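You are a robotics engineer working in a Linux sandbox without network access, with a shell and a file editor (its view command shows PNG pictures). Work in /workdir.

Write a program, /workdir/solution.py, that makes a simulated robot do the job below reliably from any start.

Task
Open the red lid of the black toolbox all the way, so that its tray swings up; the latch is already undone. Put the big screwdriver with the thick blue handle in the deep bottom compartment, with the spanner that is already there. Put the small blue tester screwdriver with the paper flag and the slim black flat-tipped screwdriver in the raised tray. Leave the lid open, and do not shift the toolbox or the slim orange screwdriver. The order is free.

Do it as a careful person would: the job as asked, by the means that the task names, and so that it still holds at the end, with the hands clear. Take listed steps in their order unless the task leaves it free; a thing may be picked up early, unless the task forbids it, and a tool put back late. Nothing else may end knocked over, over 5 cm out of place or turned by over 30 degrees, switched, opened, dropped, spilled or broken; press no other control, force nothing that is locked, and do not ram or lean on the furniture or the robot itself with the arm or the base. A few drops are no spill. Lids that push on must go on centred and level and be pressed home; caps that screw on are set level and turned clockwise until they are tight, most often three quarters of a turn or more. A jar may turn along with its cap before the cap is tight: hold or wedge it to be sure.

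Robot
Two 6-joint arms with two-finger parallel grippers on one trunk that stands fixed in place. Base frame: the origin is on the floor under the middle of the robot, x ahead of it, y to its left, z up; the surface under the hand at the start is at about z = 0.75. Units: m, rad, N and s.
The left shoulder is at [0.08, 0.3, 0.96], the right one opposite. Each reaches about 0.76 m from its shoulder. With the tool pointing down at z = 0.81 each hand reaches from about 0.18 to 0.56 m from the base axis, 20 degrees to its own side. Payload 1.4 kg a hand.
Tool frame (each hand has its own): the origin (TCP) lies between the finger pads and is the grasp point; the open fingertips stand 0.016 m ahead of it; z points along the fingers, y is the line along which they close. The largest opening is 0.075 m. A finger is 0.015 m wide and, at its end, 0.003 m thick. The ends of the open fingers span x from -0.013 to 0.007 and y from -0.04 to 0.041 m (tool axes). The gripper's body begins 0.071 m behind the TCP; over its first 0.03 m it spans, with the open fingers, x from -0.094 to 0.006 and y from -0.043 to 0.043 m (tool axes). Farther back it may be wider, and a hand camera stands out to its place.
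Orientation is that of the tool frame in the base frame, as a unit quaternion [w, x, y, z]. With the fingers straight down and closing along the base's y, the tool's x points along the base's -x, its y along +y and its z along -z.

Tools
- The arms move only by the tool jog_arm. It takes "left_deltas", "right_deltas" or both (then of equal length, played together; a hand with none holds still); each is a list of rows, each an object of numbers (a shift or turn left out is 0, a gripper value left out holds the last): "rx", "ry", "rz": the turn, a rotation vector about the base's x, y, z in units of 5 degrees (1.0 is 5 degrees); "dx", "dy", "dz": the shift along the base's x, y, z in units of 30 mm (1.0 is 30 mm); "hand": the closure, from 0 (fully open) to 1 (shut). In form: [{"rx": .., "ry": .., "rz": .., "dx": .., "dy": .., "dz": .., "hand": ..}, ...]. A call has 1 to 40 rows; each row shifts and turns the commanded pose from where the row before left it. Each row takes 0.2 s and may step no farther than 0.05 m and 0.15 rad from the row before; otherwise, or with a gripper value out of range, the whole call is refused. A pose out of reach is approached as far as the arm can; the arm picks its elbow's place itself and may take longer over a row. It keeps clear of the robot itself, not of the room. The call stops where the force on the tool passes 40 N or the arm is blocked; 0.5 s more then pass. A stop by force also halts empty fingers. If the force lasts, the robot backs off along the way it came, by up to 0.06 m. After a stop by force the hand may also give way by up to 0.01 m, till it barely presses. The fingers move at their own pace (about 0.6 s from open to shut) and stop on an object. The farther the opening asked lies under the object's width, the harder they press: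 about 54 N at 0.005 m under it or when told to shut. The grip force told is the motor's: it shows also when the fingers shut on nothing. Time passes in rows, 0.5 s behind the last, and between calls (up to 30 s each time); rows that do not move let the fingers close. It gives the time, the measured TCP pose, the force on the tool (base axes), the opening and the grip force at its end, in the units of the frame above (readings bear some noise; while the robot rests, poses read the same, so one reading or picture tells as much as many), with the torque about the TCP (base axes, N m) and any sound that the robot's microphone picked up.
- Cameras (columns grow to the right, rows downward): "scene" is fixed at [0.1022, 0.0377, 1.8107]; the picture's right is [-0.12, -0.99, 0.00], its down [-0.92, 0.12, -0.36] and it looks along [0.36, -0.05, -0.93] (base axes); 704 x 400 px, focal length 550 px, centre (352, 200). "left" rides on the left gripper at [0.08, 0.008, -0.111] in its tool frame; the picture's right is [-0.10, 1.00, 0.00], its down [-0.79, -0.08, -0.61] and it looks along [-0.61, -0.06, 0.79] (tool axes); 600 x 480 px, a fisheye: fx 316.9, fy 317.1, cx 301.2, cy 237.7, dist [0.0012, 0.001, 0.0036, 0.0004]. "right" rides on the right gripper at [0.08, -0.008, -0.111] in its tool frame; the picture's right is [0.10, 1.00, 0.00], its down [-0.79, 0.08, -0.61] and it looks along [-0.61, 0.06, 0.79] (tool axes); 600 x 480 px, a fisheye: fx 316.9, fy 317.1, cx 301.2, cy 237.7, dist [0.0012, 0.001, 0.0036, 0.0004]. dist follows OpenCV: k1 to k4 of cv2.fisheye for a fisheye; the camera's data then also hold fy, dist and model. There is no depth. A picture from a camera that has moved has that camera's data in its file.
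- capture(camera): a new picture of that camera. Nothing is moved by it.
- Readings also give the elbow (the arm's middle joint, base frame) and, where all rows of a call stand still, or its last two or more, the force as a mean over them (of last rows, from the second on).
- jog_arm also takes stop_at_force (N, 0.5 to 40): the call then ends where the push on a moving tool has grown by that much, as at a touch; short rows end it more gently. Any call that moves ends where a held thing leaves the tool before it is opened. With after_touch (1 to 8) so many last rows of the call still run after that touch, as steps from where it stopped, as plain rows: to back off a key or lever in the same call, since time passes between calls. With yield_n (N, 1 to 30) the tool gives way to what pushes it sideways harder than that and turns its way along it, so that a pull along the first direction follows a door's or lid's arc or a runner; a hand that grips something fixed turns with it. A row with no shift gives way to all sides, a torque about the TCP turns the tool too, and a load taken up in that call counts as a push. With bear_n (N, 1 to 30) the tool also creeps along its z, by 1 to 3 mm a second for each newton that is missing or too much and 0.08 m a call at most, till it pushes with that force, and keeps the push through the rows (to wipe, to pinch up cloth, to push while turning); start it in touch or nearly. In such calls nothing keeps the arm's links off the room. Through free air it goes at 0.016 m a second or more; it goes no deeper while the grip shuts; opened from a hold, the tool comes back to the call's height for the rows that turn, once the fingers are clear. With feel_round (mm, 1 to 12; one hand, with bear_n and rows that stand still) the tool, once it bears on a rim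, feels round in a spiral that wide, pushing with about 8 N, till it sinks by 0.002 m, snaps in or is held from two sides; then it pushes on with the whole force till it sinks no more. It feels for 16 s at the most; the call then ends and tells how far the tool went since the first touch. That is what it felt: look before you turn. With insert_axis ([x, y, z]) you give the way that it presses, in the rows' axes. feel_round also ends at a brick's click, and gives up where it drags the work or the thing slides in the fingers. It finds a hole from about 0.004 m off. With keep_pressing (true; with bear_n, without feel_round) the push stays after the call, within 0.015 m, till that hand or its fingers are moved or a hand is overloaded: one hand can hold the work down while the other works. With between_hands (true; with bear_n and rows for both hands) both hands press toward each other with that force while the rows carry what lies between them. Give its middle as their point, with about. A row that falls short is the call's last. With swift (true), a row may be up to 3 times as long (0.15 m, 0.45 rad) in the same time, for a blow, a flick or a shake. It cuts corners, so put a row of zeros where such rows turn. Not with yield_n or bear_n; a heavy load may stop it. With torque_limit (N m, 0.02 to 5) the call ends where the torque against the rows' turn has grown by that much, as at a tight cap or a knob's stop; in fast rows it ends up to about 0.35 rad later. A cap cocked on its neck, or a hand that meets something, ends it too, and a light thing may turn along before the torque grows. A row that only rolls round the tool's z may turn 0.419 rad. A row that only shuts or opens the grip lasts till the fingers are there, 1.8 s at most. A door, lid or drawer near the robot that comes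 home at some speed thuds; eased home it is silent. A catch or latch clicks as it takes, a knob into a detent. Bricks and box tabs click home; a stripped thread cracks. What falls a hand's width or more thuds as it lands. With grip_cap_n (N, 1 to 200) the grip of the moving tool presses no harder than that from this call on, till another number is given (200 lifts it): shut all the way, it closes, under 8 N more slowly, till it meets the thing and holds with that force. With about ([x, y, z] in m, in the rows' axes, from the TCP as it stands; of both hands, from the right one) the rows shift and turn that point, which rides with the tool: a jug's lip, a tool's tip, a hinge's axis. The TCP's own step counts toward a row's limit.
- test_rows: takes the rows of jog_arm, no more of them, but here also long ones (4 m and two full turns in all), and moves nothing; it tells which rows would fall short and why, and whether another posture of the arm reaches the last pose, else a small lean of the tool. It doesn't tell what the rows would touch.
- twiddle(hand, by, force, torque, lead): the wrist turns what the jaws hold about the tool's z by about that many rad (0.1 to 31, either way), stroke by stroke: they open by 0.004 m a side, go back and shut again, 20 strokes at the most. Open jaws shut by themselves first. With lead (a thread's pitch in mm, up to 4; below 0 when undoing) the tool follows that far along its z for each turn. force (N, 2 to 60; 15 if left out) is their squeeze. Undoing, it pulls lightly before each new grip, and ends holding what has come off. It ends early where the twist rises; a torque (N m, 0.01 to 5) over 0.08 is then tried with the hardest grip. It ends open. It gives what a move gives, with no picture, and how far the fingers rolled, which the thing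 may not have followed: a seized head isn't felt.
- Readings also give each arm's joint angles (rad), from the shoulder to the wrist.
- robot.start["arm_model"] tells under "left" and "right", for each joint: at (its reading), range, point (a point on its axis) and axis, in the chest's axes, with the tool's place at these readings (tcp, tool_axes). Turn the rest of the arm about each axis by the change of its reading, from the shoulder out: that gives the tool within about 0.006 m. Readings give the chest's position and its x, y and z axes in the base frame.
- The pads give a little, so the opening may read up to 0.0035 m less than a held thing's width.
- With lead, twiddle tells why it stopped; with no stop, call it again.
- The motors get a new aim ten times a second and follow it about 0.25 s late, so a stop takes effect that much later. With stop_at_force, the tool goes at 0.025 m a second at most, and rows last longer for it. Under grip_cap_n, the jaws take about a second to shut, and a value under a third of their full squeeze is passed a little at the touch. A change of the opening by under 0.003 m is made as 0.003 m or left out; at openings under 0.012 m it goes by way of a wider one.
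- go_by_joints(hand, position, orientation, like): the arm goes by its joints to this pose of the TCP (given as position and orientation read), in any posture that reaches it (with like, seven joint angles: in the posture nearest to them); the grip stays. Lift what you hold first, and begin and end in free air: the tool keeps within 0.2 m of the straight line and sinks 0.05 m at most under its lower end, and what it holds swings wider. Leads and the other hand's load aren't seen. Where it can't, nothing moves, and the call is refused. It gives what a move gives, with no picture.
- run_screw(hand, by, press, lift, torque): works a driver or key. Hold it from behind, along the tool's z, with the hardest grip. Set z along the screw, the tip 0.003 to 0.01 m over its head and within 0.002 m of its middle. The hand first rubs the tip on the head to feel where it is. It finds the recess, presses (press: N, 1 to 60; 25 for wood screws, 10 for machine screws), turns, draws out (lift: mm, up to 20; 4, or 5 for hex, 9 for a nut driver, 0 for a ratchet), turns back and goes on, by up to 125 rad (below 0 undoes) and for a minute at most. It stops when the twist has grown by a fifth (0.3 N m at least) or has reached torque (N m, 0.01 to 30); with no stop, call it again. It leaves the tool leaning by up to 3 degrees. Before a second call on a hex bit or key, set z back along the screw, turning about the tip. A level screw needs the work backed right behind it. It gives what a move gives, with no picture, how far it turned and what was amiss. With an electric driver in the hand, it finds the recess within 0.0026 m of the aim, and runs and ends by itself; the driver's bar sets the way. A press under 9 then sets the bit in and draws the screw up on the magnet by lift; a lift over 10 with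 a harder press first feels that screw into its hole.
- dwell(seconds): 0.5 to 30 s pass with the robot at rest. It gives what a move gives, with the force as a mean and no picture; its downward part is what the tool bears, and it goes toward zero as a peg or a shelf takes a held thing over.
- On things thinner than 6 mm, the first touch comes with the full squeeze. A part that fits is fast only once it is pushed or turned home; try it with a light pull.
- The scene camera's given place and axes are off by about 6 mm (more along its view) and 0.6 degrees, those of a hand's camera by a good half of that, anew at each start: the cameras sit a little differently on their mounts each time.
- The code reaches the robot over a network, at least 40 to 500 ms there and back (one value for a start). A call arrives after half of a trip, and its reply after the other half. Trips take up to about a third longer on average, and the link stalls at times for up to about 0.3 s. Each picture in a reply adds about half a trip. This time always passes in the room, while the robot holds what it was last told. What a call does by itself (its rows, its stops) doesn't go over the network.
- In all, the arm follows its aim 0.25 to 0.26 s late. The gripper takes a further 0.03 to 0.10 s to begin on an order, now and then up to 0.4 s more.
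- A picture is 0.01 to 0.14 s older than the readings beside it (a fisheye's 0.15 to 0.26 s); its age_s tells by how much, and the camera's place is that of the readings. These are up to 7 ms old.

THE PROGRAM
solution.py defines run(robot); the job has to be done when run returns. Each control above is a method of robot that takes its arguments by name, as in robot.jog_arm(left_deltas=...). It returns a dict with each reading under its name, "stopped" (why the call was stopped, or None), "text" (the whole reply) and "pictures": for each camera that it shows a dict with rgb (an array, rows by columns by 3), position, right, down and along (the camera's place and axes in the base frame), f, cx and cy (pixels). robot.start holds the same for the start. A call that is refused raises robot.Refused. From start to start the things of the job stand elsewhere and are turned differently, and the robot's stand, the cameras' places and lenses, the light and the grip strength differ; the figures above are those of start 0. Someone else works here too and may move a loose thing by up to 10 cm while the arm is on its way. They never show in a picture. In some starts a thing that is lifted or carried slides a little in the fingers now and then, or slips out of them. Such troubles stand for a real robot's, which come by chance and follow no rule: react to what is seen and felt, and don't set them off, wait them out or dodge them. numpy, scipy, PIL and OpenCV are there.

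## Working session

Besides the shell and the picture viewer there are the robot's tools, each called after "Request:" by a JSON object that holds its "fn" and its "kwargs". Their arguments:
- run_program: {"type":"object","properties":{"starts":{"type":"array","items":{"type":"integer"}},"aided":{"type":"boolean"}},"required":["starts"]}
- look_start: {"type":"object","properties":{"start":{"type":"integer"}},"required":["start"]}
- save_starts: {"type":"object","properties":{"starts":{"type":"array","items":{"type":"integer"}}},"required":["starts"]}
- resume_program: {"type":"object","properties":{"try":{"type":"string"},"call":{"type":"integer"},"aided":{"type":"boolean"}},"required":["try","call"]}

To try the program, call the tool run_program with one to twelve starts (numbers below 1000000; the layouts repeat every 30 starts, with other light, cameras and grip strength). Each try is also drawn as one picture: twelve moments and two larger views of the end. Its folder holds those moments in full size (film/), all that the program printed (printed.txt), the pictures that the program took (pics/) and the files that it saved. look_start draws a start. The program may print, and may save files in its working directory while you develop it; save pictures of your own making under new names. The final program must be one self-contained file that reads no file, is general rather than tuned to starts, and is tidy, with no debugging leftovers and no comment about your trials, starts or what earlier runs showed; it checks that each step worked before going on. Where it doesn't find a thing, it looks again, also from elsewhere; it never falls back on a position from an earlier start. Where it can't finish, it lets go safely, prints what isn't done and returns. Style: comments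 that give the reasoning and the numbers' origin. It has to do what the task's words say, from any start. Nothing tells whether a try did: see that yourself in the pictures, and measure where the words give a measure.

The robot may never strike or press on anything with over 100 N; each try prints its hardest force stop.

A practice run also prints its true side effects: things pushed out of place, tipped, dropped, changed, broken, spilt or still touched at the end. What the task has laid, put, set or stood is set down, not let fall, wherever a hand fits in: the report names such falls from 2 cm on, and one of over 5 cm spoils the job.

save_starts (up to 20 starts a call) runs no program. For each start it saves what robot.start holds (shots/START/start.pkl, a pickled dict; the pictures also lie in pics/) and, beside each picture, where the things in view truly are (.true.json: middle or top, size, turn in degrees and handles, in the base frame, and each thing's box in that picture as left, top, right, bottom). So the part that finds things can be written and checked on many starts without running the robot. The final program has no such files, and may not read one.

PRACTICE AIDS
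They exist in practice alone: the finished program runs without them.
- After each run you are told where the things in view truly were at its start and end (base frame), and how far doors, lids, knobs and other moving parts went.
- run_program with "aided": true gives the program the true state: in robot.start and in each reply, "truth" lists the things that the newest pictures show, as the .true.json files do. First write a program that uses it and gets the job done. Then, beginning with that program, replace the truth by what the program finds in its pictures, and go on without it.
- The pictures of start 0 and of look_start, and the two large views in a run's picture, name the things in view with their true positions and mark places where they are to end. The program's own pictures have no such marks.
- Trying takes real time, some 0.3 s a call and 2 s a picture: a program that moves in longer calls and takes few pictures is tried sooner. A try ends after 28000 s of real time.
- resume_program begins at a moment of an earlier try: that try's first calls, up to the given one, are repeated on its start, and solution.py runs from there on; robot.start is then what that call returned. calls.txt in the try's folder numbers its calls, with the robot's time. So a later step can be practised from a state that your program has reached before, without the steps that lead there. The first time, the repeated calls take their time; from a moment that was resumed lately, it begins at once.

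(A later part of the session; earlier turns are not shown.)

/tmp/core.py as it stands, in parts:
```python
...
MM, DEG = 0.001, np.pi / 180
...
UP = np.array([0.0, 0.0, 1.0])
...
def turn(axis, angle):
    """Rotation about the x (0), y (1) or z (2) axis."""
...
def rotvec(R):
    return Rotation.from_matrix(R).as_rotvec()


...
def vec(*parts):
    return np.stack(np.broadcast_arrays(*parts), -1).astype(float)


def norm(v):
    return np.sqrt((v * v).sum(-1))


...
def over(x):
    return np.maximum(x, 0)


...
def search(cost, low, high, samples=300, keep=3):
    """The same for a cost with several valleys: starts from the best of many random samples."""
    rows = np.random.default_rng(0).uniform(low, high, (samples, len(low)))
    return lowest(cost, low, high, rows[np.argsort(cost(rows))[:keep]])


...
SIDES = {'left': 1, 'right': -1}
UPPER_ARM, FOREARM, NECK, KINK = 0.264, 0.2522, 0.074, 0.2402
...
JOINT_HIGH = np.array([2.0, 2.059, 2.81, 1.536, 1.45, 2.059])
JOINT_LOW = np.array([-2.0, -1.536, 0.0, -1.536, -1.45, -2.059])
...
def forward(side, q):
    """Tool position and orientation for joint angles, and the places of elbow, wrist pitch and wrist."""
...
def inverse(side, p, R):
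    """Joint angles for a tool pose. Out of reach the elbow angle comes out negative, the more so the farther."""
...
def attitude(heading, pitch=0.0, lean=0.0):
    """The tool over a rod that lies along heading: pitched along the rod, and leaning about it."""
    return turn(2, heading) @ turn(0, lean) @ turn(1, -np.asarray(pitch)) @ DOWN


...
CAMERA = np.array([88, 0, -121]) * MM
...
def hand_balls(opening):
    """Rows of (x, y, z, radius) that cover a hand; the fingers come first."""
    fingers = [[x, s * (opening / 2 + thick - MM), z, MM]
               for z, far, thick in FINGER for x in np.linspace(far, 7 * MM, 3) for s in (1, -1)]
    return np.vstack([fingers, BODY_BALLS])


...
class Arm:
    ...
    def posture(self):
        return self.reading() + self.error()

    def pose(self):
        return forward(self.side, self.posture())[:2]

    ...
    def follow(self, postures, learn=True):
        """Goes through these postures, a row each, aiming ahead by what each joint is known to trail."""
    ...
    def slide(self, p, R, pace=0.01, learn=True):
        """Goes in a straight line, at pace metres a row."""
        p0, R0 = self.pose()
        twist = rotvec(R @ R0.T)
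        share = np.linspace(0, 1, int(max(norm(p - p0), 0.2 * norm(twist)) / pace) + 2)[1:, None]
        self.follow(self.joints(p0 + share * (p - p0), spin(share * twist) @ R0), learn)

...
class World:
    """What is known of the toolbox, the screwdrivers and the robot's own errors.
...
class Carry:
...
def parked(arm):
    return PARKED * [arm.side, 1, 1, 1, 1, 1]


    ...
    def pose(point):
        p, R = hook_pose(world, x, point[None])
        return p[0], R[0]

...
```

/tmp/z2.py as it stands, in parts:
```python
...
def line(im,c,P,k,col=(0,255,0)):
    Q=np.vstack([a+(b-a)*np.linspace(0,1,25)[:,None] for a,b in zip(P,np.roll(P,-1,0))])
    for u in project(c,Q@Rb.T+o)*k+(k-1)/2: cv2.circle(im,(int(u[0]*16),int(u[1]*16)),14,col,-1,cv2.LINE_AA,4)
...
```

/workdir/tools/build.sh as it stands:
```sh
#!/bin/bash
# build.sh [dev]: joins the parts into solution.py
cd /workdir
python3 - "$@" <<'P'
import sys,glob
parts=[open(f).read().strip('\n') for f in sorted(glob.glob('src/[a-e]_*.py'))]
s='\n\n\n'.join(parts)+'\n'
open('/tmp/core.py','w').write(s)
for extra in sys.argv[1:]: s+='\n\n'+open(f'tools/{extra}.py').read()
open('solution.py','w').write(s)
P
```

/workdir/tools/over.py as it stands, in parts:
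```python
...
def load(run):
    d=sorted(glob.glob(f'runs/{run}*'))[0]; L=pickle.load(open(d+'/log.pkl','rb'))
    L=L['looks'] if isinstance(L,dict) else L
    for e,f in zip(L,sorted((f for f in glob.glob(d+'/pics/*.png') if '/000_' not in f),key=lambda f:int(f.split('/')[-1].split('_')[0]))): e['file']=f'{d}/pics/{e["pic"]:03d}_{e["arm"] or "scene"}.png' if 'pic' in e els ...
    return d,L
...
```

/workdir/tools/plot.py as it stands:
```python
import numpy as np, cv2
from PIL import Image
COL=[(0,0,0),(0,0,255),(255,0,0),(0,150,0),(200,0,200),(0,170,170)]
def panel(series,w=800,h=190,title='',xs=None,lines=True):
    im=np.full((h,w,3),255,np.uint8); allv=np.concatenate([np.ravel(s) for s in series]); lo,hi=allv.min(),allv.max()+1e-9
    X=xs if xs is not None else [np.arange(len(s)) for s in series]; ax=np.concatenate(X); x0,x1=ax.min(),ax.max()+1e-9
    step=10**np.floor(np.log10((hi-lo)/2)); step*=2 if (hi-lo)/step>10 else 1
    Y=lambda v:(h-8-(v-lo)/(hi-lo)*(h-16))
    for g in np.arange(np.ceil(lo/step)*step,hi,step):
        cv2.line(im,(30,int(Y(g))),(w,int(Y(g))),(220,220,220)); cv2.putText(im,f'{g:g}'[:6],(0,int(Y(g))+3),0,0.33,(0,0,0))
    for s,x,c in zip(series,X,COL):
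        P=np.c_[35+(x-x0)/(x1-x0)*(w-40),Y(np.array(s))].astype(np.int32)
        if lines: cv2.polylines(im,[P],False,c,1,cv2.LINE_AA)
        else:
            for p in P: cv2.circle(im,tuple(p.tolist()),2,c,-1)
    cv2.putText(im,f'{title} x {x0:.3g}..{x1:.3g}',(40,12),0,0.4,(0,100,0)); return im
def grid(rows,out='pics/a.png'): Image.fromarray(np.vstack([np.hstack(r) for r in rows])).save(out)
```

Request:
{"fn": "run_program", "kwargs": {"starts": [19], "aided": true}}

```text
start 19: the program ran to its end; ended at 7 s after 4 calls; force stops 0; side effects: toolbox lid was not taken as far as it goes; picture: runs/012_start19/film.png
truly, at the start (base frame, m): toolbox lid middle [0.662, -0.05, 0.871], turned to -0.0 degrees (shut 0.0, open 120.0); big cross-head screwdriver middle [0.5, 0.157, 0.76], turned 121.0 degrees; mains tester screwdriver middle [0.569, -0.334, 0.756], turned 8.0 degrees; toolbox tray inside top [0.669, -0.075, 0.834], turned -90.0 degrees; slim flat screwdriver middle [0.639, 0.245, 0.755], turned -14.0 degrees; tester flag label middle [0.59, -0.352, 0.754], turned to 4.0 degrees (shut 0.0, open 170.0); toolbox latch middle [0.585, -0.05, 0.81], turned to 160.0 degrees (shut 0.0, open 160.0); slim cross-head screwdriver middle [0.731, -0.45, 0.755], turned 0.0 degrees; toolbox middle [0.659, -0.05, 0.797], turned -90.0 degrees; toolbox handle middle [0.691, -0.05, 0.88], turned to -0.0 degrees (shut 0.0, open 90.0)
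truly, at the end (base frame, m): toolbox lid middle [0.662, -0.05, 0.871], turned to -0.0 degrees (shut 0.0, open 120.0); big cross-head screwdriver middle [0.5, 0.157, 0.76], turned 121.0 degrees; mains tester screwdriver middle [0.569, -0.334, 0.756], turned 8.0 degrees; toolbox tray inside top [0.669, -0.075, 0.834], turned -90.0 degrees; slim flat screwdriver middle [0.639, 0.245, 0.755], turned -14.0 degrees; tester flag label middle [0.59, -0.352, 0.754], turned to 4.0 degrees (shut 0.0, open 170.0); toolbox latch middle [0.585, -0.05, 0.81], turned to 160.0 degrees (shut 0.0, open 160.0); slim cross-head screwdriver middle [0.731, -0.45, 0.755], turned 0.0 degrees; toolbox middle [0.659, -0.05, 0.797], turned -90.0 degrees; toolbox handle middle [0.691, -0.05, 0.88], turned to -0.0 degrees (shut 0.0, open 90.0)
truly, parts that move: toolbox lid turns from 0 (shut) to 120 (open) degrees: -0 at the start, -0 to -0 on the way, -0 at the end; tester flag label turns from 0 (shut) to 170 (open) degrees: 4 at the start, 4 to 4 on the way, 4 at the end; toolbox latch turns from 0 (shut) to 160 (open) degrees: 160 at the start, 160 to 160 on the way, 160 at the end; toolbox handle turns from 0 (shut) to 90 (open) degrees: -0 at the start, -0 to -0 on the way, -0 at the end
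: [0.0, 170.0]}, {'name': 'toolbox latch', 'centre': [0.585, -0.05, 0.81], 'handles': [[0.584, -0.05, 0.801]], 'moves': 'turns', 'axis': [0.0, -1.0, 0.0], 'pivot': [0.586, -0.05, 0.828], 'now': 160.0, 'shut_open': [0.0, 160.0]}, {'name': 'slim cross-head screwdriver', 'centre': [0.731, -0.45, 0.755], 'size': [0.136, 0.012, 0.01], 'yaw': 0.0, 'tilt': 3, 'foot_top_z': [0.746, 0.763]}, {'name': 'toolbox', 'centre': [0.659, -0.05, 0.797], 'size': [0.277, 0.154, 0.095], 'yaw': -90.0, 'tilt': 0, 'foot_top_z': [0.75, 0.845]}, {'name': 'toolbox handle', 'centre': [0.691, -0.05, 0.88], 'handles': [[0.699, -0.05, 0.88]], 'moves': 'turns', 'axis': [0.0, -1.0, 0.0], 'pivot': [0.663, -0.05, 0.88], 'now': -0.0, 'shut_open': [0.0, 90.0]}]}
{'stopped': None, 'text': 'every row is in reach', 'every row is in reach': '', 'truth': [{'name': 'toolbox lid', 'centre': [0.662, -0.05, 0.871], 'handles': [[0.586, -0.05, 0.849]], 'moves': 'turns', 'axis': [0.0, 1.0, 0.0], 'pivot': [0.737, -0.05, 0.845], 'now': -0.0, 'shut_open': [0.0, 120.0]}, {'name': 'big cross-head screwdriver', 'centre': [0.5, 0.157, 0.76], 'size': [0.159, 0.028, 0.024], 'yaw': 121.0, 'tilt': 3, 'foot_top_z': [0.744, 0.776]}, {'name': 'mains tester screwdriver', 'centre': [0.569, -0.334, 0.756], 'size': [0.137, 0.015, 0.013], 'yaw': 8.0, 'tilt': 2, 'foot_top_z': [0.746, 0.765]}, {'name': 'toolbox tray inside', 'top': [0.669, -0.075, 0.834], 'size': [0.188, 0.058], 'yaw': -90.0}, {'name': 'slim flat screwdriver', 'centre': [0.639, 0.245, 0.755], 'size': [0.135, 0.012, 0.01], 'yaw': -14.0, 'tilt': 0, 'foot_top_z': [0.75, 0.76]}, {'name': 'tester flag label', 'centre': [0.59, -0.352, 0.754], 'moves': 'turns', 'axis': [0.99, 0.13, -0.04], 'pivot': [0.571, -0.334, 0.756], 'now': 4.0, 'shut_open': [0.0, 170.0]}, {'name': 'toolbox latch',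 'centre': [0.585, -0.05, 0.81], 'handles': [[0.584, -0.05, 0.801]], 'moves': 'turns', 'axis': [0.0, -1.0, 0.0], 'pivot': [0.586, -0.05, 0.828], 'now': 160.0, 'shut_open': [0.0, 160.0]}, {'name': 'slim cross-head screwdriver', 'centre': [0.731, -0.45, 0.755], 'size': [0.136, 0.012, 0.01], 'yaw': 0.0, 'tilt': 3, 'foot_top_z': [0.746, 0.763]}, {'name': 'toolbox', 'centre': [0.659, -0.05, 0.797], 'size': [0.277, 0.154, 0.095], 'yaw': -90.0, 'tilt': 0, 'foot_top_z': [0.75, 0.845]}, {'name': 'toolbox handle', 'centre': [0.691, -0.05, 0.88], 'handles': [[0.699, -0.05, 0.88]], 'moves': 'turns', 'axis': [0.0, -1.0, 0.0], 'pivot': [0.663, -0.05, 0.88], 'now': -0.0, 'shut_open': [0.0, 90.0]}]}
```

```bash
cd /workdir; cut -c1-900 runs/012_start19/printed.txt | sed "s/'truth.*//"; OMP_NUM_THREADS=1 python3 - <<'E'
import sys; sys.path.insert(0,'tools')
from over import *
np.set_printoptions(precision=3,suppress=True,linewidth=200)
for run in ('010_start18',):
  M=pickle.load(open(f'runs/{run}/log.pkl','rb'))['moves']
  for m in M:
    if 'target' not in m: continue
    side=SIDES[m['arm']]
    c=inverse(side,*m['aim']); d=c-m['after']
    if abs(d).max()>0.04:
        p,R,links=forward(side,m['after'])
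        camera, forearm = p + R @ CAMERA - links[0], links[1] - links[0]
        t=np.clip((camera * forearm).sum(-1) / FOREARM ** 2, 0, 1)
        print(' ',m['n'],m['arm'],'q',m['after'],'d',d,'apart %.3f t %.2f'%(norm(camera-t*forearm),t),'wrist',links[2],'pitch',links[1],'cam',p+R@CAMERA)
E
```

```text
{'stopped': None, 'text': 'every row is in reach', 'every row is in reach': '', 
{'stopped': None, 'text': 'every row is in reach', 'every row is in reach': '', 
{'stopped': None, 'text': 'every row is in reach', 'every row is in reach': '', 
  11 left q [-1.26   0.974  1.513 -1.138  0.905  1.595] d [-0.007  0.027  0.048 -0.107  0.027  0.003] apart 0.211 t 1.00 wrist [ 0.203 -0.144  0.907] pitch [ 0.18  -0.073  0.908] cam [ 0.2   -0.284  0.908]
  12 left q [-1.26   0.975  1.513 -1.138  0.905  1.595] d [-0.012  0.045  0.073 -0.133  0.048 -0.007] apart 0.211 t 1.00 wrist [ 0.203 -0.144  0.907] pitch [ 0.18  -0.073  0.908] cam [ 0.2   -0.284  0.907]
  17 left q [-1.112  0.693  0.59   1.034  0.406  1.578] d [ 0.002  0.027 -0.064  0.034 -0.002  0.001] apart 0.198 t 1.00 wrist [ 0.269 -0.123  1.173] pitch [ 0.25  -0.086  1.235] cam [ 0.199 -0.216  1.095]
  19 left q [-1.283  1.003  1.434 -0.938  1.033  1.641] d [-0.012  0.025  0.063 -0.141  0.053  0.006] apart 0.213 t 1.00 wrist [ 0.196 -0.159  0.898] pitch [ 0.175 -0.089  0.91 ] cam [ 0.208 -0.298  0.884]
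  20 left q [-1.299  0.983  1.443 -0.988  1.059  1.655] d [-0.011 -0.     0.055 -0.146  0.052 -0.004] apart 0.213 t 1.00 wrist [ 0.189 -0.161  0.908] pitch [ 0.169 -0.09   0.916] cam [ 0.202 -0.3    0.905]
  21 left q [-1.292  1.     1.446 -0.996  1.058  1.652] d [-0.005  0.027  0.052 -0.138  0.053 -0.003] apart 0.213 t 1.00 wrist [ 0.191 -0.159  0.9  ] pitch [ 0.171 -0.088  0.909] cam [ 0.206 -0.298  0.895]
  22 left q [-1.297  0.999  1.446 -0.985  1.058  1.65 ] d [-0.012  0.029  0.051 -0.149  0.053 -0.007] apart 0.213 t 1.00 wrist [ 0.189 -0.159  0.9  ] pitch [ 0.169 -0.089  0.909] cam [ 0.203 -0.299  0.892]
  23 left q [-1.297  1.002  1.444 -0.936  1.052  1.652] d [-0.013  0.029  0.054 -0.199  0.059 -0.013] apart 0.213 t 1.00 wrist [ 0.189 -0.159  0.895] pitch [ 0.169 -0.089  0.909] cam [ 0.201 -0.298  0.882]
  24 left q [-1.297  1.001  1.434 -0.944  1.049  1.638] d [-0.013  0.03   0.064 -0.19   0.062 -0.005] apart 0.213 t 1.00 wrist [ 0.19  -0.161  0.899] pitch [ 0.17  -0.091  0.911] cam [ 0.202 -0.3    0.886]
  26 left q [-1.233  1.045  1.354 -0.996  0.952  1.612] d [-0.006  0.026  0.047 -0.172  0.055  0.01 ] apart 0.212 t 1.00 wrist [ 0.223 -0.165  0.901] pitch [ 0.199 -0.095  0.907] cam [ 0.231 -0.305  0.897]
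  27 left q [-1.232  1.042  1.413 -0.993  0.974  1.614] d [-0.008 -0.002  0.06  -0.175  0.066  0.011] apart 0.212 t 1.00 wrist [ 0.22  -0.154  0.888] pitch [ 0.196 -0.085  0.898] cam [ 0.231 -0.293  0.876]
  28 left q [-1.236  1.042  1.404 -0.988  0.985  1.631] d [-0.009 -0.002  0.07  -0.18   0.055  0.008] apart 0.212 t 1.00 wrist [ 0.219 -0.156  0.89 ] pitch [ 0.195 -0.087  0.9  ] cam [ 0.231 -0.295  0.881]
  29 left q [-1.232  1.04   1.411 -0.99   0.982  1.626] d [-0.007 -0.002  0.063 -0.178  0.057  0.012] apart 0.212 t 1.00 wrist [ 0.22  -0.154  0.89 ] pitch [ 0.196 -0.085  0.899] cam [ 0.232 -0.294  0.879]
  30 left q [-1.233  1.038  1.412 -0.99   0.983  1.627] d [-0.007  0.001  0.061 -0.178  0.057  0.01 ] apart 0.212 t 1.00 wrist [ 0.22  -0.154  0.89 ] pitch [ 0.195 -0.085  0.9  ] cam [ 0.232 -0.293  0.88 ]
  32 left q [-1.234  1.037  1.412 -0.981  0.986  1.632] d [-0.009  0.028  0.059 -0.181  0.06   0.01 ] apart 0.212 t 1.00 wrist [ 0.219 -0.155  0.89 ] pitch [ 0.195 -0.085  0.9  ] cam [ 0.231 -0.294  0.879]
  33 left q [-1.234  1.045  1.408 -0.983  0.99   1.633] d [-0.009  0.023  0.063 -0.178  0.056  0.009] apart 0.213 t 1.00 wrist [ 0.219 -0.155  0.888] pitch [ 0.195 -0.086  0.898] cam [ 0.232 -0.294  0.877]
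  34 left q [-1.237  1.039  1.413 -0.99   0.991  1.628] d [-0.007 -0.001  0.059 -0.172  0.056  0.013] apart 0.213 t 1.00 wrist [ 0.218 -0.155  0.89 ] pitch [ 0.194 -0.085  0.899] cam [ 0.23  -0.294  0.879]
  35 left q [-1.233  1.038  1.412 -0.994  0.985  1.627] d [-0.008  0.001  0.059 -0.168  0.061  0.014] apart 0.212 t 1.00 wrist [ 0.22  -0.154  0.89 ] pitch [ 0.195 -0.085  0.9  ] cam [ 0.232 -0.294  0.881]
  36 left q [-1.234  1.038  1.41  -0.984  0.982  1.64 ] d [-0.009  0.025  0.061 -0.177  0.064  0.006] apart 0.212 t 1.00 wrist [ 0.219 -0.155  0.89 ] pitch [ 0.195 -0.086  0.9  ] cam [ 0.231 -0.294  0.881]
  38 left q [-1.232  1.042  1.414 -0.987  0.983  1.637] d [-0.01   0.022  0.06  -0.171  0.065  0.011] apart 0.212 t 1.00 wrist [ 0.22  -0.154  0.888] pitch [ 0.195 -0.085  0.898] cam [ 0.232 -0.293  0.878]
  39 left q [-1.236  1.04   1.412 -0.984  0.985  1.637] d [-0.008 -0.001  0.062 -0.173  0.063  0.01 ] apart 0.212 t 1.00 wrist [ 0.218 -0.155  0.889] pitch [ 0.194 -0.085  0.899] cam [ 0.23  -0.294  0.879]
  40 left q [-1.234  1.038  1.411 -0.977  0.989  1.641] d [-0.008  0.     0.062 -0.181  0.059  0.005] apart 0.213 t 1.00 wrist [ 0.219 -0.155  0.89 ] pitch [ 0.195 -0.086  0.9  ] cam [ 0.232 -0.294  0.88 ]
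  41 left q [-1.235  1.038  1.415 -0.974  0.99   1.633] d [-0.008  0.024  0.058 -0.183  0.058  0.008] apart 0.213 t 1.00 wrist [ 0.219 -0.154  0.889] pitch [ 0.194 -0.085  0.899] cam [ 0.231 -0.293  0.877]
  42 left q [-1.235  1.041  1.41  -0.984  0.993  1.627] d [-0.008  0.022  0.064 -0.174  0.055  0.015] apart 0.213 t 1.00 wrist [ 0.219 -0.155  0.889] pitch [ 0.195 -0.086  0.899] cam [ 0.232 -0.294  0.878]
  43 left q [-1.218  1.044  1.398 -0.969  0.974  1.635] d [-0.006  0.025  0.055 -0.179  0.056  0.014] apart 0.212 t 1.00 wrist [ 0.227 -0.154  0.889] pitch [ 0.202 -0.085  0.9  ] cam [ 0.24  -0.293  0.878]
  44 left q [-1.198  1.06   1.377 -0.966  0.949  1.628] d [-0.005  0.022  0.055 -0.171  0.063  0.011] apart 0.212 t 1.00 wrist [ 0.237 -0.154  0.887] pitch [ 0.211 -0.085  0.897] cam [ 0.249 -0.293  0.875]
  45 left q [-1.196  1.036  1.371 -0.936  0.95   1.636] d [-0.006 -0.006  0.07  -0.183  0.061  0.01 ] apart 0.212 t 1.00 wrist [ 0.239 -0.156  0.897] pitch [ 0.212 -0.087  0.907] cam [ 0.251 -0.295  0.887]
  46 left q [-1.195  1.002  1.378 -0.917  0.947  1.631] d [-0.006 -0.007  0.07  -0.181  0.063  0.012] apart 0.212 t 1.00 wrist [ 0.24  -0.156  0.91 ] pitch [ 0.213 -0.087  0.92 ] cam [ 0.252 -0.295  0.9  ]
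  47 left q [-1.19   0.968  1.39  -0.879  0.942  1.629] d [-0.006 -0.015  0.062 -0.184  0.063  0.014] apart 0.212 t 1.00 wrist [ 0.241 -0.154  0.92 ] pitch [ 0.214 -0.086  0.931] cam [ 0.253 -0.293  0.908]
  48 left q [-1.184  0.915  1.38  -0.834  0.935  1.623] d [-0.002 -0.017  0.067 -0.177  0.059  0.017] apart 0.212 t 1.00 wrist [ 0.245 -0.155  0.944] pitch [ 0.218 -0.087  0.954] cam [ 0.257 -0.294  0.934]
  49 left q [-1.162  0.872  1.353 -0.757  0.911  1.62 ] d [-0.    -0.022  0.069 -0.185  0.062  0.026] apart 0.211 t 1.00 wrist [ 0.257 -0.155  0.966] pitch [ 0.228 -0.088  0.976] cam [ 0.269 -0.294  0.954]
  50 left q [-1.137  0.841  1.307 -0.695  0.888  1.631] d [ 0.004 -0.026  0.071 -0.176  0.059  0.02 ] apart 0.211 t 1.00 wrist [ 0.271 -0.155  0.989] pitch [ 0.24  -0.088  0.998] cam [ 0.283 -0.294  0.981]
  51 left q [-1.104  0.831  1.237 -0.631  0.856  1.609] d [ 0.007 -0.031  0.079 -0.169  0.059  0.025] apart 0.211 t 1.00 wrist [ 0.29  -0.156  1.01 ] pitch [ 0.256 -0.09   1.018] cam [ 0.302 -0.295  1.001]
  52 left q [-1.047  0.904  1.141 -0.597  0.815  1.602] d [ 0.001 -0.008  0.08  -0.161  0.051  0.037] apart 0.210 t 1.00 wrist [ 0.323 -0.155  0.999] pitch [ 0.286 -0.091  1.008] cam [ 0.337 -0.294  0.988]
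  53 left q [-0.975  0.996  0.91  -0.503  0.742  1.594] d [ 0.003 -0.023  0.106 -0.16   0.045  0.045] apart 0.208 t 1.00 wrist [ 0.37  -0.158  1.015] pitch [ 0.329 -0.097  1.021] cam [ 0.385 -0.298  1.009]
  54 left q [-0.884  1.253  0.403 -0.246  0.658  1.584] d [ 0.005 -0.072  0.213 -0.187  0.038  0.05 ] apart 0.206 t 1.00 wrist [ 0.438 -0.161  1.015] pitch [ 0.391 -0.104  1.021] cam [ 0.453 -0.3    1.007]
  55 left q [-1.156  0.776  1.31  -0.666  0.912  1.625] d [-0.009 -0.028  0.091 -0.17   0.058  0.027] apart 0.211 t 1.00 wrist [ 0.261 -0.156  1.018] pitch [ 0.231 -0.088  1.024] cam [ 0.274 -0.295  1.013]
  57 left q [1.24  0.253 1.368 1.108 0.087 0.009] d [ 0.056  0.001 -0.03  -0.02  -0.066  0.028] apart 0.146 t 0.59 wrist [0.174 0.632 1.13 ] pitch [0.17  0.62  1.203] cam [0.131 0.517 1.062]
```

```bash
cd /workdir; cat > tools/e7.py <<'E'
import pickle
def run(robot):
    w = World(robot); L=[]
    a,b=w.arms
    for c in w.arms:
        p, R = c.pose(); c.slide(p + 0.07 * UP, R, 0.02)
    b.follow(np.linspace(b.posture(), parked(b), 19)[1:],learn=False)
    def test(poses):
        rows=[]; p0,R0=a.aim
        for p,R in poses:
            step = np.r_[(p - p0) / 0.03, rotvec(R @ R0.T) / (5 * DEG)]; p0,R0=p,R
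            rows.append(dict(zip(('dx', 'dy', 'dz', 'rx', 'ry', 'rz'), step.tolist())))
        try: r=robot.test_rows(left_deltas=rows)
        except Exception as e: r={'text':'REFUSED '+str(e)}
        L.append((poses,r['text'])); return r
    for y in (0.4,0.3,0.2,0.1,0,-0.1,-0.2):
        for name,R in (('hook+',attitude(-0.3,1.55)@turn(2,np.pi/2)),('hook-',attitude(-0.3,1.55)@turn(2,-np.pi/2)),('down',attitude(0)),('downback',attitude(-1.8)),('downleft',attitude(1.5))):
            x0=0.5 if 'hook' in name else 0.35
            z=0.86 if 'hook' in name else 0.79
            test([(np.array([x0,y*0.5+0.15,z+0.05]),R)]+[(np.array([x,y,z]),R) for x in x0-0.007*np.arange(39)])
            L[-1]+=(y,name)
    pickle.dump(L,open('e7.pkl','wb'))
E
tools/build.sh e7
```

```text
(no output)
```

Request:
{"fn": "run_program", "kwargs": {"starts": [19], "aided": true}}

```text
start 19: the program ran to its end; ended at 12 s after 38 calls; force stops 0; side effects: toolbox lid was not taken as far as it goes; picture: runs/013_start19/film.png
truly, at the start (base frame, m): toolbox lid middle [0.662, -0.05, 0.871], turned to -0.0 degrees (shut 0.0, open 120.0); big cross-head screwdriver middle [0.5, 0.157, 0.76], turned 121.0 degrees; mains tester screwdriver middle [0.569, -0.334, 0.756], turned 8.0 degrees; toolbox tray inside top [0.669, -0.075, 0.834], turned -90.0 degrees; slim flat screwdriver middle [0.639, 0.245, 0.755], turned -14.0 degrees; tester flag label middle [0.59, -0.352, 0.754], turned to 4.0 degrees (shut 0.0, open 170.0); toolbox latch middle [0.585, -0.05, 0.81], turned to 160.0 degrees (shut 0.0, open 160.0); slim cross-head screwdriver middle [0.731, -0.45, 0.755], turned 0.0 degrees; toolbox middle [0.659, -0.05, 0.797], turned -90.0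 degrees; toolbox handle middle [0.691, -0.05, 0.88], turned to -0.0 degrees (shut 0.0, open 90.0)
truly, at the end (base frame, m): toolbox lid middle [0.662, -0.05, 0.871], turned to -0.0 degrees (shut 0.0, open 120.0); big cross-head screwdriver middle [0.5, 0.157, 0.76], turned 121.0 degrees; mains tester screwdriver middle [0.569, -0.334, 0.756], turned 8.0 degrees; toolbox tray inside top [0.669, -0.075, 0.834], turned -90.0 degrees; slim flat screwdriver middle [0.639, 0.245, 0.755], turned -14.0 degrees; toolbox latch middle [0.585, -0.05, 0.81], turned to 160.0 degrees (shut 0.0, open 160.0)
truly, parts that move: toolbox lid turns from 0 (shut) to 120 (open) degrees: -0 at the start, -0 to -0 on the way, -0 at the end; tester flag label turns from 0 (shut) to 170 (open) degrees: 4 at the start, 4 to 4 on the way, 4 at the end; toolbox latch turns from 0 (shut) to 160 (open) degrees: 160 at the start, 160 to 160 on the way, 160 at the end; toolbox handle turns from 0 (shut) to 90 (open) degrees: -0 at the start, -0 to -0 on the way, -0 at the end
```

```bash
cd /workdir; python3 - <<'E'
import pickle
L=pickle.load(open('runs/013_start19/e7.pkl','rb'))
for p,t,y,n in L[:12]+L[-7:]: print(y,n,t[:330].replace('\n',' | '))
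E
```

```text
0.4 hook+ left hand would fall short: row 1, 2, 3, 4, 5, 6, 7, 8, 9, 10, 11, 12, 13, 14, 15, 16, 17, 18, 19, 20, 21, 22, 23, 24, 25, 26, 27, 28, 29, 30, 31, 32, 33, 34, 35, 36, 37, 38, 39, 40 (row 1: joint 4 at its end (1 is at the shoulder); short by 0.008 m and 0.14 rad; no clear posture reaches the last pose from here)
0.4 hook- left hand would fall short: row 2, 3, 4, 5, 6, 7, 8, 9, 10, 11, 12, 13, 14, 15, 16, 17, 18, 19, 20, 21, 22, 23, 24, 25, 26, 27, 28, 29, 30, 31, 32, 33, 34, 35, 36, 37, 38, 39, 40 (row 2: joint 4 at its end (1 is at the shoulder); short by 0.047 m and 0.017 rad; no clear posture reaches the last pose from here; it does with the t
0.4 down left hand would fall short: row 29, 30, 31, 32, 33, 34, 35, 36, 37, 38, 39, 40 (row 29: the arm would meet the robot's body; short by 0.009 m and 0.0 rad; no clear posture reaches the last pose from here)
0.4 downback left hand would fall short: row 14, 15, 16, 17, 18, 19, 20, 21, 22, 23, 24, 25, 26, 27, 28, 29, 30, 31, 32, 33, 34, 35, 36, 37, 38, 39, 40 (row 14: joint 6 at its end (1 is at the shoulder); short by 0.007 m and 0.0 rad; no clear posture reaches the last pose from here)
0.4 downleft left hand would fall short: row 20, 21, 22, 23, 24, 25, 26, 27, 28, 29, 30, 31, 32, 33, 34, 35, 36, 37, 38, 39, 40 (row 20: the arm would meet the robot's body; short by 0.004 m and 0.0 rad; no clear posture reaches the last pose from here)
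0.3 hook+ left hand would fall short: row 1, 2, 3, 4, 5, 6, 7, 8, 9, 10, 11, 12, 13, 14, 15, 16, 17, 18, 19, 20, 21, 22, 23, 24, 25, 26, 27, 28, 29, 30, 31, 32, 33, 34, 35, 36, 37, 38, 39, 40 (row 1: joint 4 at its end (1 is at the shoulder); short by 0.007 m and 0.14 rad; no clear posture reaches the last pose from here)
0.3 hook- left hand would fall short: row 2, 3, 4, 5, 6, 7, 8, 9, 10, 11, 12, 13, 14, 15, 16, 17, 18, 19, 20, 21, 22, 23, 24, 25, 26, 27, 28, 29, 30, 31, 32, 33, 34, 35, 36, 37, 38, 39, 40 (row 2: joint 4 at its end (1 is at the shoulder); short by 0.047 m and 0.035 rad; no clear posture reaches the last pose from here)
0.3 down left hand would fall short: row 23, 24, 25, 26, 27, 28, 29, 30, 31, 32, 33, 34, 35, 36, 37, 38, 39, 40 (row 23: the arm would meet the robot's body; short by 0.004 m and 0.0 rad; no clear posture reaches the last pose from here)
0.3 downback left hand would fall short: row 18, 19, 20, 21, 22, 23, 24, 25, 26, 27, 28, 29, 30, 31, 32, 33, 34, 35, 36, 37, 38, 39, 40 (row 18: the arm would meet the robot's body; short by 0.008 m and 0.0 rad; no clear posture reaches the last pose from here)
0.3 downleft left hand would fall short: row 21, 22, 23, 24, 25, 26, 27, 28, 29, 30, 31, 32, 33, 34, 35, 36, 37, 38, 39, 40 (row 21: the arm would meet the robot's body; short by 0.01 m and 0.0 rad; no clear posture reaches the last pose from here)
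0.2 hook+ left hand would fall short: row 1, 2, 3, 4, 5, 6, 7, 8, 9, 10, 11, 12, 13, 14, 15, 16, 17, 18, 19, 20, 21, 22, 23, 24, 25, 26, 27, 28, 29, 30, 31, 32, 33, 34, 35, 36, 37, 38, 39, 40 (row 1: joint 4 at its end (1 is at the shoulder); short by 0.008 m and 0.14 rad; no clear posture reaches the last pose from here)
0.2 hook- left hand would fall short: row 1, 2, 3, 4, 5, 6, 7, 8, 9, 10, 11, 12, 13, 14, 15, 16, 17, 18, 19, 20, 21, 22, 23, 24, 25, 26, 27, 28, 29, 30, 31, 32, 33, 34, 35, 36, 37, 38, 39, 40 (row 1: joint 4 at its end (1 is at the shoulder); short by 0.003 m and 0.052 rad; no clear posture reaches the last pose from here)
-0.1 downback left hand would fall short: row 18, 19, 20, 21, 22, 23, 24, 25, 26, 27, 28, 29, 30, 31, 32, 33, 34, 35, 36, 37, 38, 39, 40 (row 18: the arm would meet the robot's body; short by 0.008 m and 0.0 rad; no clear posture reaches the last pose from here)
-0.1 downleft left hand would fall short: row 2, 3, 4, 5, 6, 7, 8, 9, 10, 11, 12, 13, 14, 15, 16, 17, 18, 19, 20, 21, 22, 23, 24, 25, 26, 27, 28, 29, 30, 31, 32, 33, 34, 35, 36, 37, 38, 39, 40 (row 2: joint 6 at its end (1 is at the shoulder); short by 0.176 m and 0.0 rad; no clear posture reaches the last pose from here)
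-0.2 hook+ left hand would fall short: row 16, 17, 18, 19, 20, 21, 22, 23, 24, 25, 26, 27, 28, 29, 30, 31, 32, 33, 34, 35, 36, 37, 38, 39, 40 (row 16: the arm would meet the robot's body; short by 0.005 m and 0.0 rad; no clear posture reaches the last pose from here)
-0.2 hook- left hand would fall short: row 19, 20, 21, 22, 23, 24, 25, 26, 27, 28, 29, 30, 31, 32, 33, 34, 35, 36, 37, 38, 39, 40 (row 19: the arm would meet the robot's body; short by 0.005 m and 0.0 rad; no clear posture reaches the last pose from here)
-0.2 down left hand would fall short: row 2, 3, 4, 5, 6, 7, 8, 9, 10, 11, 12, 13, 14, 15, 16, 17, 18, 19, 20, 21, 22, 28, 29, 30, 31, 32, 33, 34, 35, 36, 37, 38, 39, 40 (row 2: joint 4 at its end (1 is at the shoulder); short by 0.091 m and 0.0 rad; no clear posture reaches the last pose from here)
-0.2 downback left hand would fall short: row 2, 3, 4, 5, 6, 7, 8, 9, 10, 11, 12, 13, 14, 15, 16, 17, 18, 19, 20, 21, 22, 23, 24, 25, 26, 27, 28, 29, 30, 31, 32, 33, 34, 35, 36, 37, 38, 39, 40 (row 2: joint 4 at its end (1 is at the shoulder); short by 0.102 m and 0.0 rad; no clear posture reaches the last pose from here)
-0.2 downleft left hand would fall short: row 1, 2, 3, 4, 5, 6, 7, 8, 9, 10, 11, 12, 13, 14, 15, 16, 17, 18, 19, 20, 21, 22, 23, 24, 25, 26, 27, 28, 29, 30, 31, 32, 33, 34, 35, 36, 37, 38, 39, 40 (row 1: joint 6 at its end (1 is at the shoulder); short by 0.007 m and 0.035 rad; no clear posture reaches the last pose from here)
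```

```bash
cd /workdir; cat > tools/e7.py <<'E'
import pickle
def run(robot):
    w = World(robot); L=[]
    a,b=w.arms
    for c in w.arms:
        p, R = c.pose(); c.slide(p + 0.07 * UP, R, 0.02)
    b.follow(np.linspace(b.posture(), parked(b), 19)[1:],learn=False)
    q0=inverse(1,*a.aim)
    def test(Q):
        rows=[]; p0,R0=a.aim
        for q in Q:
            p,R,_=forward(1,q)
            step = np.r_[(p - p0) / 0.03, rotvec(R @ R0.T) / (5 * DEG)]; p0,R0=p,R
            rows.append(dict(zip(('dx', 'dy', 'dz', 'rx', 'ry', 'rz'), step.tolist())))
        try: r=robot.test_rows(left_deltas=rows)
        except Exception as e: r={'text':'REFUSED '+str(e)}
        L.append((Q,r['text'])); return r
    rng=np.random.default_rng(1)
    Q=rng.uniform(JOINT_LOW+0.05,JOINT_HIGH-0.05,(400000,6)); Q=Q[Q[:,2]>0.4]
    p,R,links=forward(1,Q)
    ok=(p[:,2]>0.76)&(p[:,2]<1.2)&(p[:,0]>0.1)&(p[:,0]<0.5)&(R[:,2,2]<0.2)&(R[:,0,2]>-0.7)&(links[:,2,2]>0.8)&(abs(Q[:,0])<1.7)
    cam=p+R@CAMERA
    near=(np.minimum(cam[:,0],links[:,2,0])<0.2)&(np.minimum(abs(cam[:,1]),abs(links[:,2,1]))<0.45)
    pick=np.r_[np.flatnonzero(ok&near)[:450],np.flatnonzero(ok&~near&(Q[:,3]>0.8))[:150]]
    for q in Q[pick]:
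        test(q0+np.r_[np.linspace(0,0.4,7)[1:],np.linspace(0.4,1,35)[1:]][:,None]*(q-q0))
    pickle.dump(L,open('e7.pkl','wb'))
E
tools/build.sh e7
```

```text
(no output)
```

Request:
{"fn": "run_program", "kwargs": {"starts": [19], "aided": true}}

```text
start 19: the program ran to its end; ended at 74 s after 603 calls; force stops 0; side effects: toolbox lid was not taken as far as it goes; picture: runs/014_start19/film.png
truly, at the start (base frame, m): toolbox lid middle [0.662, -0.05, 0.871], turned to -0.0 degrees (shut 0.0, open 120.0); big cross-head screwdriver middle [0.5, 0.157, 0.76], turned 121.0 degrees; mains tester screwdriver middle [0.569, -0.334, 0.756], turned 8.0 degrees; toolbox tray inside top [0.669, -0.075, 0.834], turned -90.0 degrees; slim flat screwdriver middle [0.639, 0.245, 0.755], turned -14.0 degrees; tester flag label middle [0.59, -0.352, 0.754], turned to 4.0 degrees (shut 0.0, open 170.0); toolbox latch middle [0.585, -0.05, 0.81], turned to 160.0 degrees (shut 0.0, open 160.0); slim cross-head screwdriver middle [0.731, -0.45, 0.755], turned 0.0 degrees; toolbox middle [0.659, -0.05, 0.797], turned -90.0 degrees; toolbox handle middle [0.691, -0.05, 0.88], turned to -0.0 degrees (shut 0.0, open 90.0)
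truly, at the end (base frame, m): toolbox lid middle [0.662, -0.05, 0.871], turned to -0.0 degrees (shut 0.0, open 120.0); big cross-head screwdriver middle [0.5, 0.157, 0.76], turned 121.0 degrees; mains tester screwdriver middle [0.569, -0.334, 0.756], turned 8.0 degrees; toolbox tray inside top [0.669, -0.075, 0.834], turned -90.0 degrees; slim flat screwdriver middle [0.639, 0.245, 0.755], turned -14.0 degrees; toolbox latch middle [0.585, -0.05, 0.81], turned to 160.0 degrees (shut 0.0, open 160.0)
truly, parts that move: toolbox lid turns from 0 (shut) to 120 (open) degrees: -0 at the start, -0 to -0 on the way, -0 at the end; tester flag label turns from 0 (shut) to 170 (open) degrees: 4 at the start, 4 to 4 on the way, 4 at the end; toolbox latch turns from 0 (shut) to 160 (open) degrees: 160 at the start, 160 to 160 on the way, 160 at the end; toolbox handle turns from 0 (shut) to 90 (open) degrees: -0 at the start, -0 to -0 on the way, -0 at the end
```

```bash
cd /workdir; cat > /tmp/k1.py <<'E'
import sys,re; sys.path.insert(0,'tools')
from over import *
from collections import Counter
L=pickle.load(open('runs/014_start19/e7.pkl','rb'))
C=Counter(); B=[]; F=[]
for Q,t in L:
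    m=re.search(r'\(row (\d+): ([^;]*);',t)
    if not m: C[t[:30]]+=1; F+=list(Q[::3]) if 'every' in t else []; continue
    n=int(m.group(1)); C[m.group(2)]+=1
    if 'meet' in m.group(2) and n>7: B.append((Q[n-2],m.group(2))); F+=list(Q[:max(n-3,0):3])
print(C); pickle.dump((B,F),open('/tmp/k.pkl','wb'))
E
python3 /tmp/k1.py
```

```text
Counter({'every row is in reach': 444, "the arm would meet the robot's body": 153, 'the arm would meet the other arm': 2, "the arm can't take that pose from this posture": 1})
```

```bash
cd /workdir; cat > /tmp/k2.py <<'E'
import sys,re; sys.path.insert(0,'tools')
from over import *
from plot import *
B,F=pickle.load(open('/tmp/k.pkl','rb'))
B=np.array([b for b,t in B if 'body' in t]); F=np.array(F)
balls=hand_balls(0.075)
def pts(Q):
    p,R,l=forward(1,Q)
    P=np.concatenate([p[:,None]+balls[:,:3]@np.swapaxes(R,1,2),l[:,1:]],1); r=np.r_[balls[:,3],0.03,0.03]
    return P,r
PB,r=pts(B); PF,_=pts(F)
# the free poses' points: which region do they never enter?
ims=[]
for z0,z1 in ((0.75,0.85),(0.85,0.95),(0.95,1.03),(1.03,1.1),(1.1,1.2)):
    im=np.full((900,330,3),255,np.uint8)
    for P,c in ((PF,(0,160,0)),):
        for k in range(P.shape[1]):
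            m=(P[:,k,2]>z0)&(P[:,k,2]<z1)&(P[:,k,0]<0.3)
            for q in P[m,k]: cv2.circle(im,(int((q[0]+0.05)*900),int((0.55-q[1])*900)),int(r[k]*900)+1,c,-1)
    for g in np.arange(0,0.31,0.05): cv2.line(im,(int((g+0.05)*900),0),(int((g+0.05)*900),900),(0,0,0))
    for g in np.arange(-0.4,0.51,0.1): cv2.line(im,(0,int((0.55-g)*900)),(330,int((0.55-g)*900)),(0,0,0))
    ims.append(im)
grid([ims])
E
python3 /tmp/k2.py
```

```text
(no output)
```

View /workdir/pics/a.png

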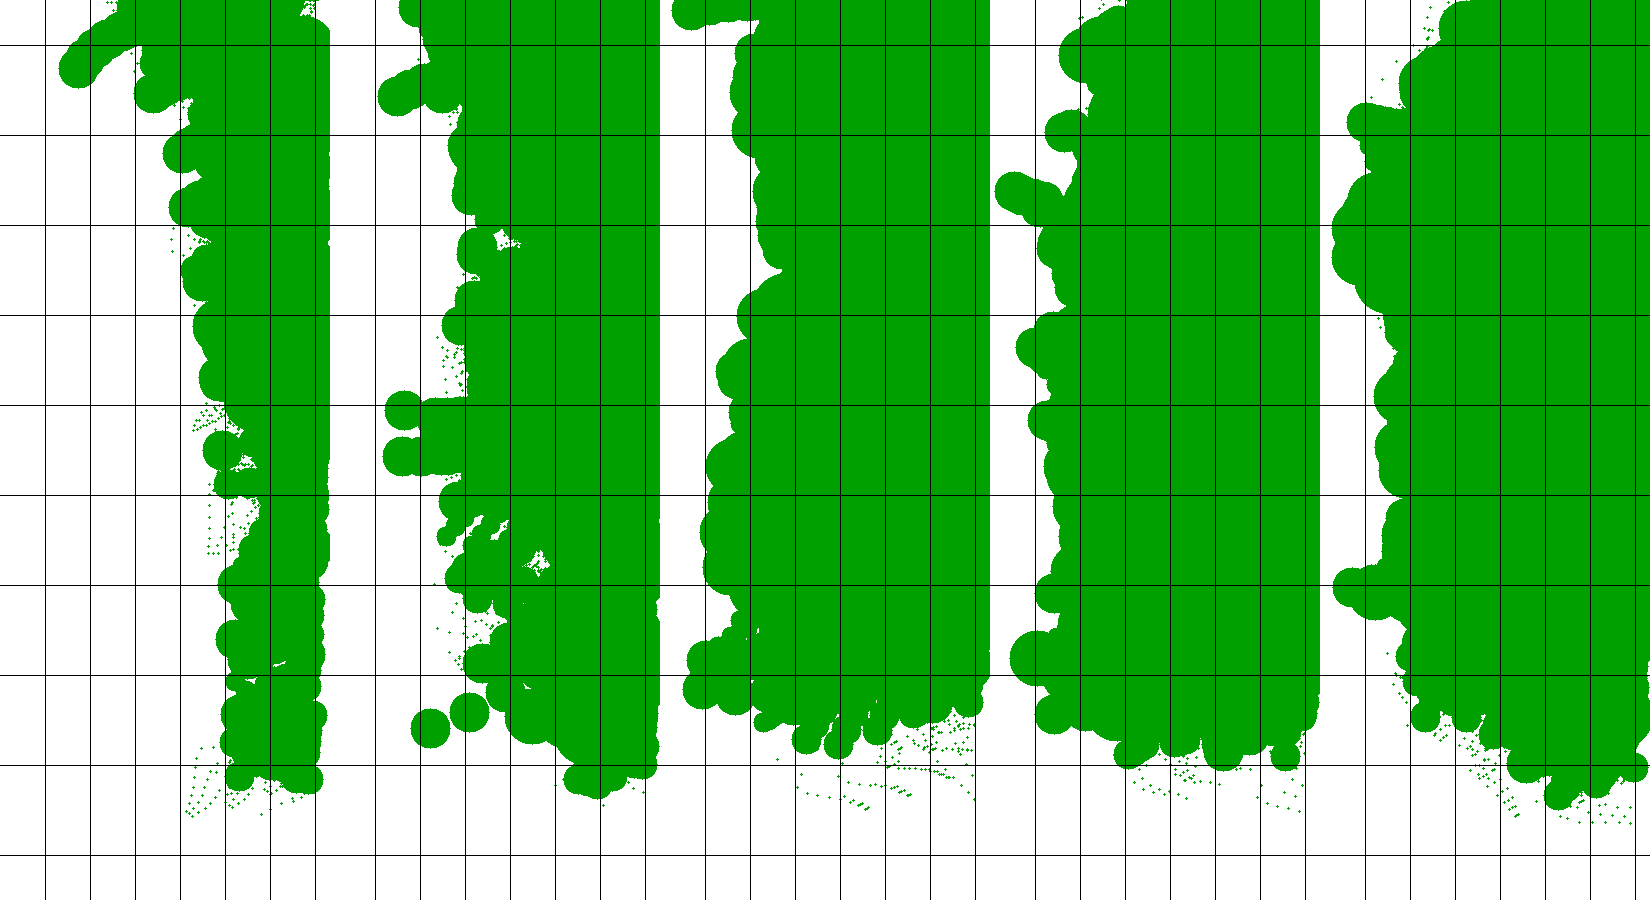

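```bash
cd /workdir; cat > /tmp/k3.py <<'E'
import sys,re; sys.path.insert(0,'tools')
from over import *
from scipy.optimize import differential_evolution
np.set_printoptions(precision=3,suppress=True,linewidth=200)
B,F=pickle.load(open('/tmp/k.pkl','rb'))
B=np.array([b for b,t in B if 'body' in t]); F=np.array(F)
extra=np.array([[-1.26,0.974,1.513,-1.138,0.905,1.595],[-1.297,1.002,1.444,-0.936,1.052,1.652]])
B=np.vstack([B,extra])
def pts(Q):
    p,R,l=forward(1,Q); return np.stack([p,p+R@CAMERA,p+R@np.array([-0.045,0,-0.085]),l[:,2],l[:,1]],1)
PB,PF=pts(B),pts(F); PF=PF[PF[...,0].min(1)<0.3]
def dist(P,x):
    d1=norm(over(vec(P[...,0]-x[0],abs(P[...,1])-x[1],P[...,2]-x[2])))
    d2=norm(over(vec(P[...,0]-x[3],abs(P[...,1])-x[4],P[...,2]-x[5])))
    return (np.minimum(d1,d2)-x[6:11]).min(1)
def cost(x):
    b=dist(PB,x); f=dist(PF,x)
    return np.minimum(abs(b),0.03).mean()+5*over(-f).mean()
r=differential_evolution(cost,[(0.0,0.2),(0.2,0.5),(0.7,0.95),(-0.1,0.15),(0.0,0.45),(0.9,1.2)]+[(0.01,0.12)]*5,seed=0,maxiter=120,popsize=10)
x=r.x; print(x,r.fun); b=dist(PB,x); print(np.sort(b)[::6]); print((dist(PF,x)<-0.005).mean(), b[-2:])
for i in np.argsort(-b)[:25]: print(round(b[i],3),B[i],PB[i,[0,1,3]].ravel())
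E
OMP_NUM_THREADS=1 python3 /tmp/k3.py
```

```text
[0.195 0.425 0.875 0.101 0.351 1.036 0.01  0.01  0.036 0.01  0.023] 0.010407437436225271
[-0.036 -0.014 -0.01  -0.01  -0.01  -0.01  -0.01  -0.01  -0.009 -0.008 -0.006 -0.005 -0.002 -0.001 -0.     0.     0.001  0.002  0.003  0.005  0.006  0.008  0.01   0.013  0.022  0.036]
0.025816378868182596 [ 0.01  -0.001]
0.042 [-0.643 -0.505  2.18   1.4    0.541 -0.548] [0.18  0.342 0.969 0.124 0.355 1.107 0.164 0.222 1.092]
0.04 [-0.498 -0.775  2.245  1.188  0.253 -0.9  ] [0.196 0.312 0.947 0.139 0.385 1.064 0.151 0.25  1.102]
0.039 [ 0.01  -0.727  2.152  1.334 -0.028 -1.256] [0.174 0.339 0.952 0.13  0.425 1.066 0.165 0.301 1.121]
0.038 [ 0.727 -0.035  2.047  1.417 -0.509 -0.057] [0.179 0.3   0.947 0.119 0.332 1.081 0.211 0.434 1.052]
0.036 [ 1.409  0.483  2.205  0.396 -0.682  0.744] [0.217 0.465 0.791 0.181 0.43  0.932 0.099 0.537 0.894]
0.035 [-0.411 -0.848  2.293  1.199  0.355 -1.35 ] [0.207 0.343 0.955 0.172 0.401 1.089 0.143 0.264 1.095]
0.026 [ 1.386 -0.377  2.078  1.431 -0.363  0.062] [0.135 0.365 0.96  0.087 0.314 1.092 0.089 0.453 1.101]
0.024 [ 1.305  0.117  2.386  1.055 -1.173  1.694] [0.263 0.395 0.939 0.211 0.499 1.033 0.101 0.45  0.961]
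0.023 [ 0.374  0.475  2.263  0.776 -1.161 -0.078] [0.228 0.203 0.871 0.142 0.291 0.955 0.244 0.372 0.902]
0.022 [ 0.428 -0.594  2.273  0.653 -0.086  0.048] [0.263 0.374 0.926 0.134 0.322 0.98  0.208 0.368 1.089]
0.022 [ 0.602 -0.976  2.268  1.304 -0.669  1.264] [0.207 0.235 1.003 0.145 0.204 1.135 0.114 0.337 1.107]
0.022 [ 1.064  0.701  1.759  1.35  -0.513  0.516] [0.226 0.392 0.868 0.233 0.448 1.006 0.201 0.554 0.92 ]
0.02 [-0.147  0.08   2.218  1.271  0.515 -1.402] [0.178 0.404 0.905 0.259 0.408 1.03  0.242 0.273 0.997]
0.016 [ 0.373  0.694  2.081  1.026 -0.818  1.243] [0.252 0.213 0.841 0.329 0.277 0.952 0.266 0.381 0.882]
0.014 [ 0.142 -0.148  2.088  1.269 -0.295 -0.031] [0.169 0.268 0.92  0.115 0.298 1.057 0.252 0.327 1.06 ]
0.013 [ 0.948  0.662  2.602 -0.958 -1.085 -1.137] [0.305 0.421 0.752 0.175 0.486 0.72  0.173 0.457 0.857]
0.013 [ 0.887  0.391  1.942  0.975 -0.245 -1.195] [0.181 0.448 0.81  0.102 0.523 0.913 0.233 0.512 0.962]
0.012 [ 0.273  0.811  2.007  1.143 -0.753  0.972] [0.224 0.2   0.841 0.308 0.254 0.952 0.279 0.361 0.867]
0.012 [-1.071  0.956  1.298  1.338  0.324  0.095] [ 0.222  0.106  0.801  0.183  0.08   0.943  0.244 -0.037  0.896]
0.012 [ 0.709 -0.653  2.269  0.768 -1.05  -0.296] [0.27  0.298 0.991 0.124 0.327 0.982 0.172 0.396 1.094]
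0.012 [ 0.587  0.808  1.79   1.053 -0.626 -1.004] [0.236 0.336 0.774 0.165 0.446 0.846 0.302 0.461 0.872]
0.01 [-1.26   0.974  1.513 -1.138  0.905  1.595] [ 0.344 -0.243  0.905  0.2   -0.284  0.908  0.202 -0.144  0.907]
0.01 [-0.723  0.509  1.991  0.919  0.255 -1.077] [0.24  0.248 0.803 0.293 0.26  0.942 0.257 0.126 0.924]
0.01 [-0.1    0.088  2.197  1.264 -0.27   0.862] [0.126 0.216 0.895 0.158 0.181 1.037 0.248 0.281 0.999]
0.01 [-1.283  0.867  0.882  0.926  0.15   0.14 ] [ 0.215 -0.156  0.843  0.154 -0.057  0.938  0.198 -0.166  1.014]
```

```bash
cd /workdir; ls -t /tmp/*.py | head -30; python3 -c "
import pickle; L=pickle.load(open('/tmp/L.pkl','rb')); print(type(L)); x=L[0]; print({k:(v.get('centre'),v.get('yaw')) for k,v in x.items()})"; grep -l plan_carry /tmp/*.py
```

```text
/tmp/k3.py
/tmp/k2.py
/tmp/k1.py
/tmp/core.py
/tmp/j5.py
/tmp/j4.py
/tmp/j3.py
/tmp/j2.py
/tmp/j1.py
/tmp/t2.py
/tmp/t1.py
/tmp/c2.py
/tmp/c1.py
/tmp/v1.py
/tmp/plan1.py
/tmp/lag.py
/tmp/z2.py
/tmp/z1.py
/tmp/h1.py
/tmp/a.py
<class 'dict'>
{'toolbox lid': ([0.539, -0.033, 0.871], None), 'big cross-head screwdriver': ([0.484, 0.204, 0.76], -2.0), 'mains tester screwdriver': ([0.473, -0.285, 0.756], -125.0), 'toolbox tray inside': (None, -90.0), 'slim flat screwdriver': ([0.571, 0.314, 0.755], 85.0), 'tester flag label': ([0.446, -0.289, 0.754], None), 'slim cross-head screwdriver': ([0.608, -0.433, 0.755], 0.0), 'toolbox latch': ([0.462, -0.033, 0.81], None), 'toolbox handle': ([0.568, -0.033, 0.88], None), 'toolbox': ([0.536, -0.033, 0.797], -90.0)}
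/tmp/core.py
```

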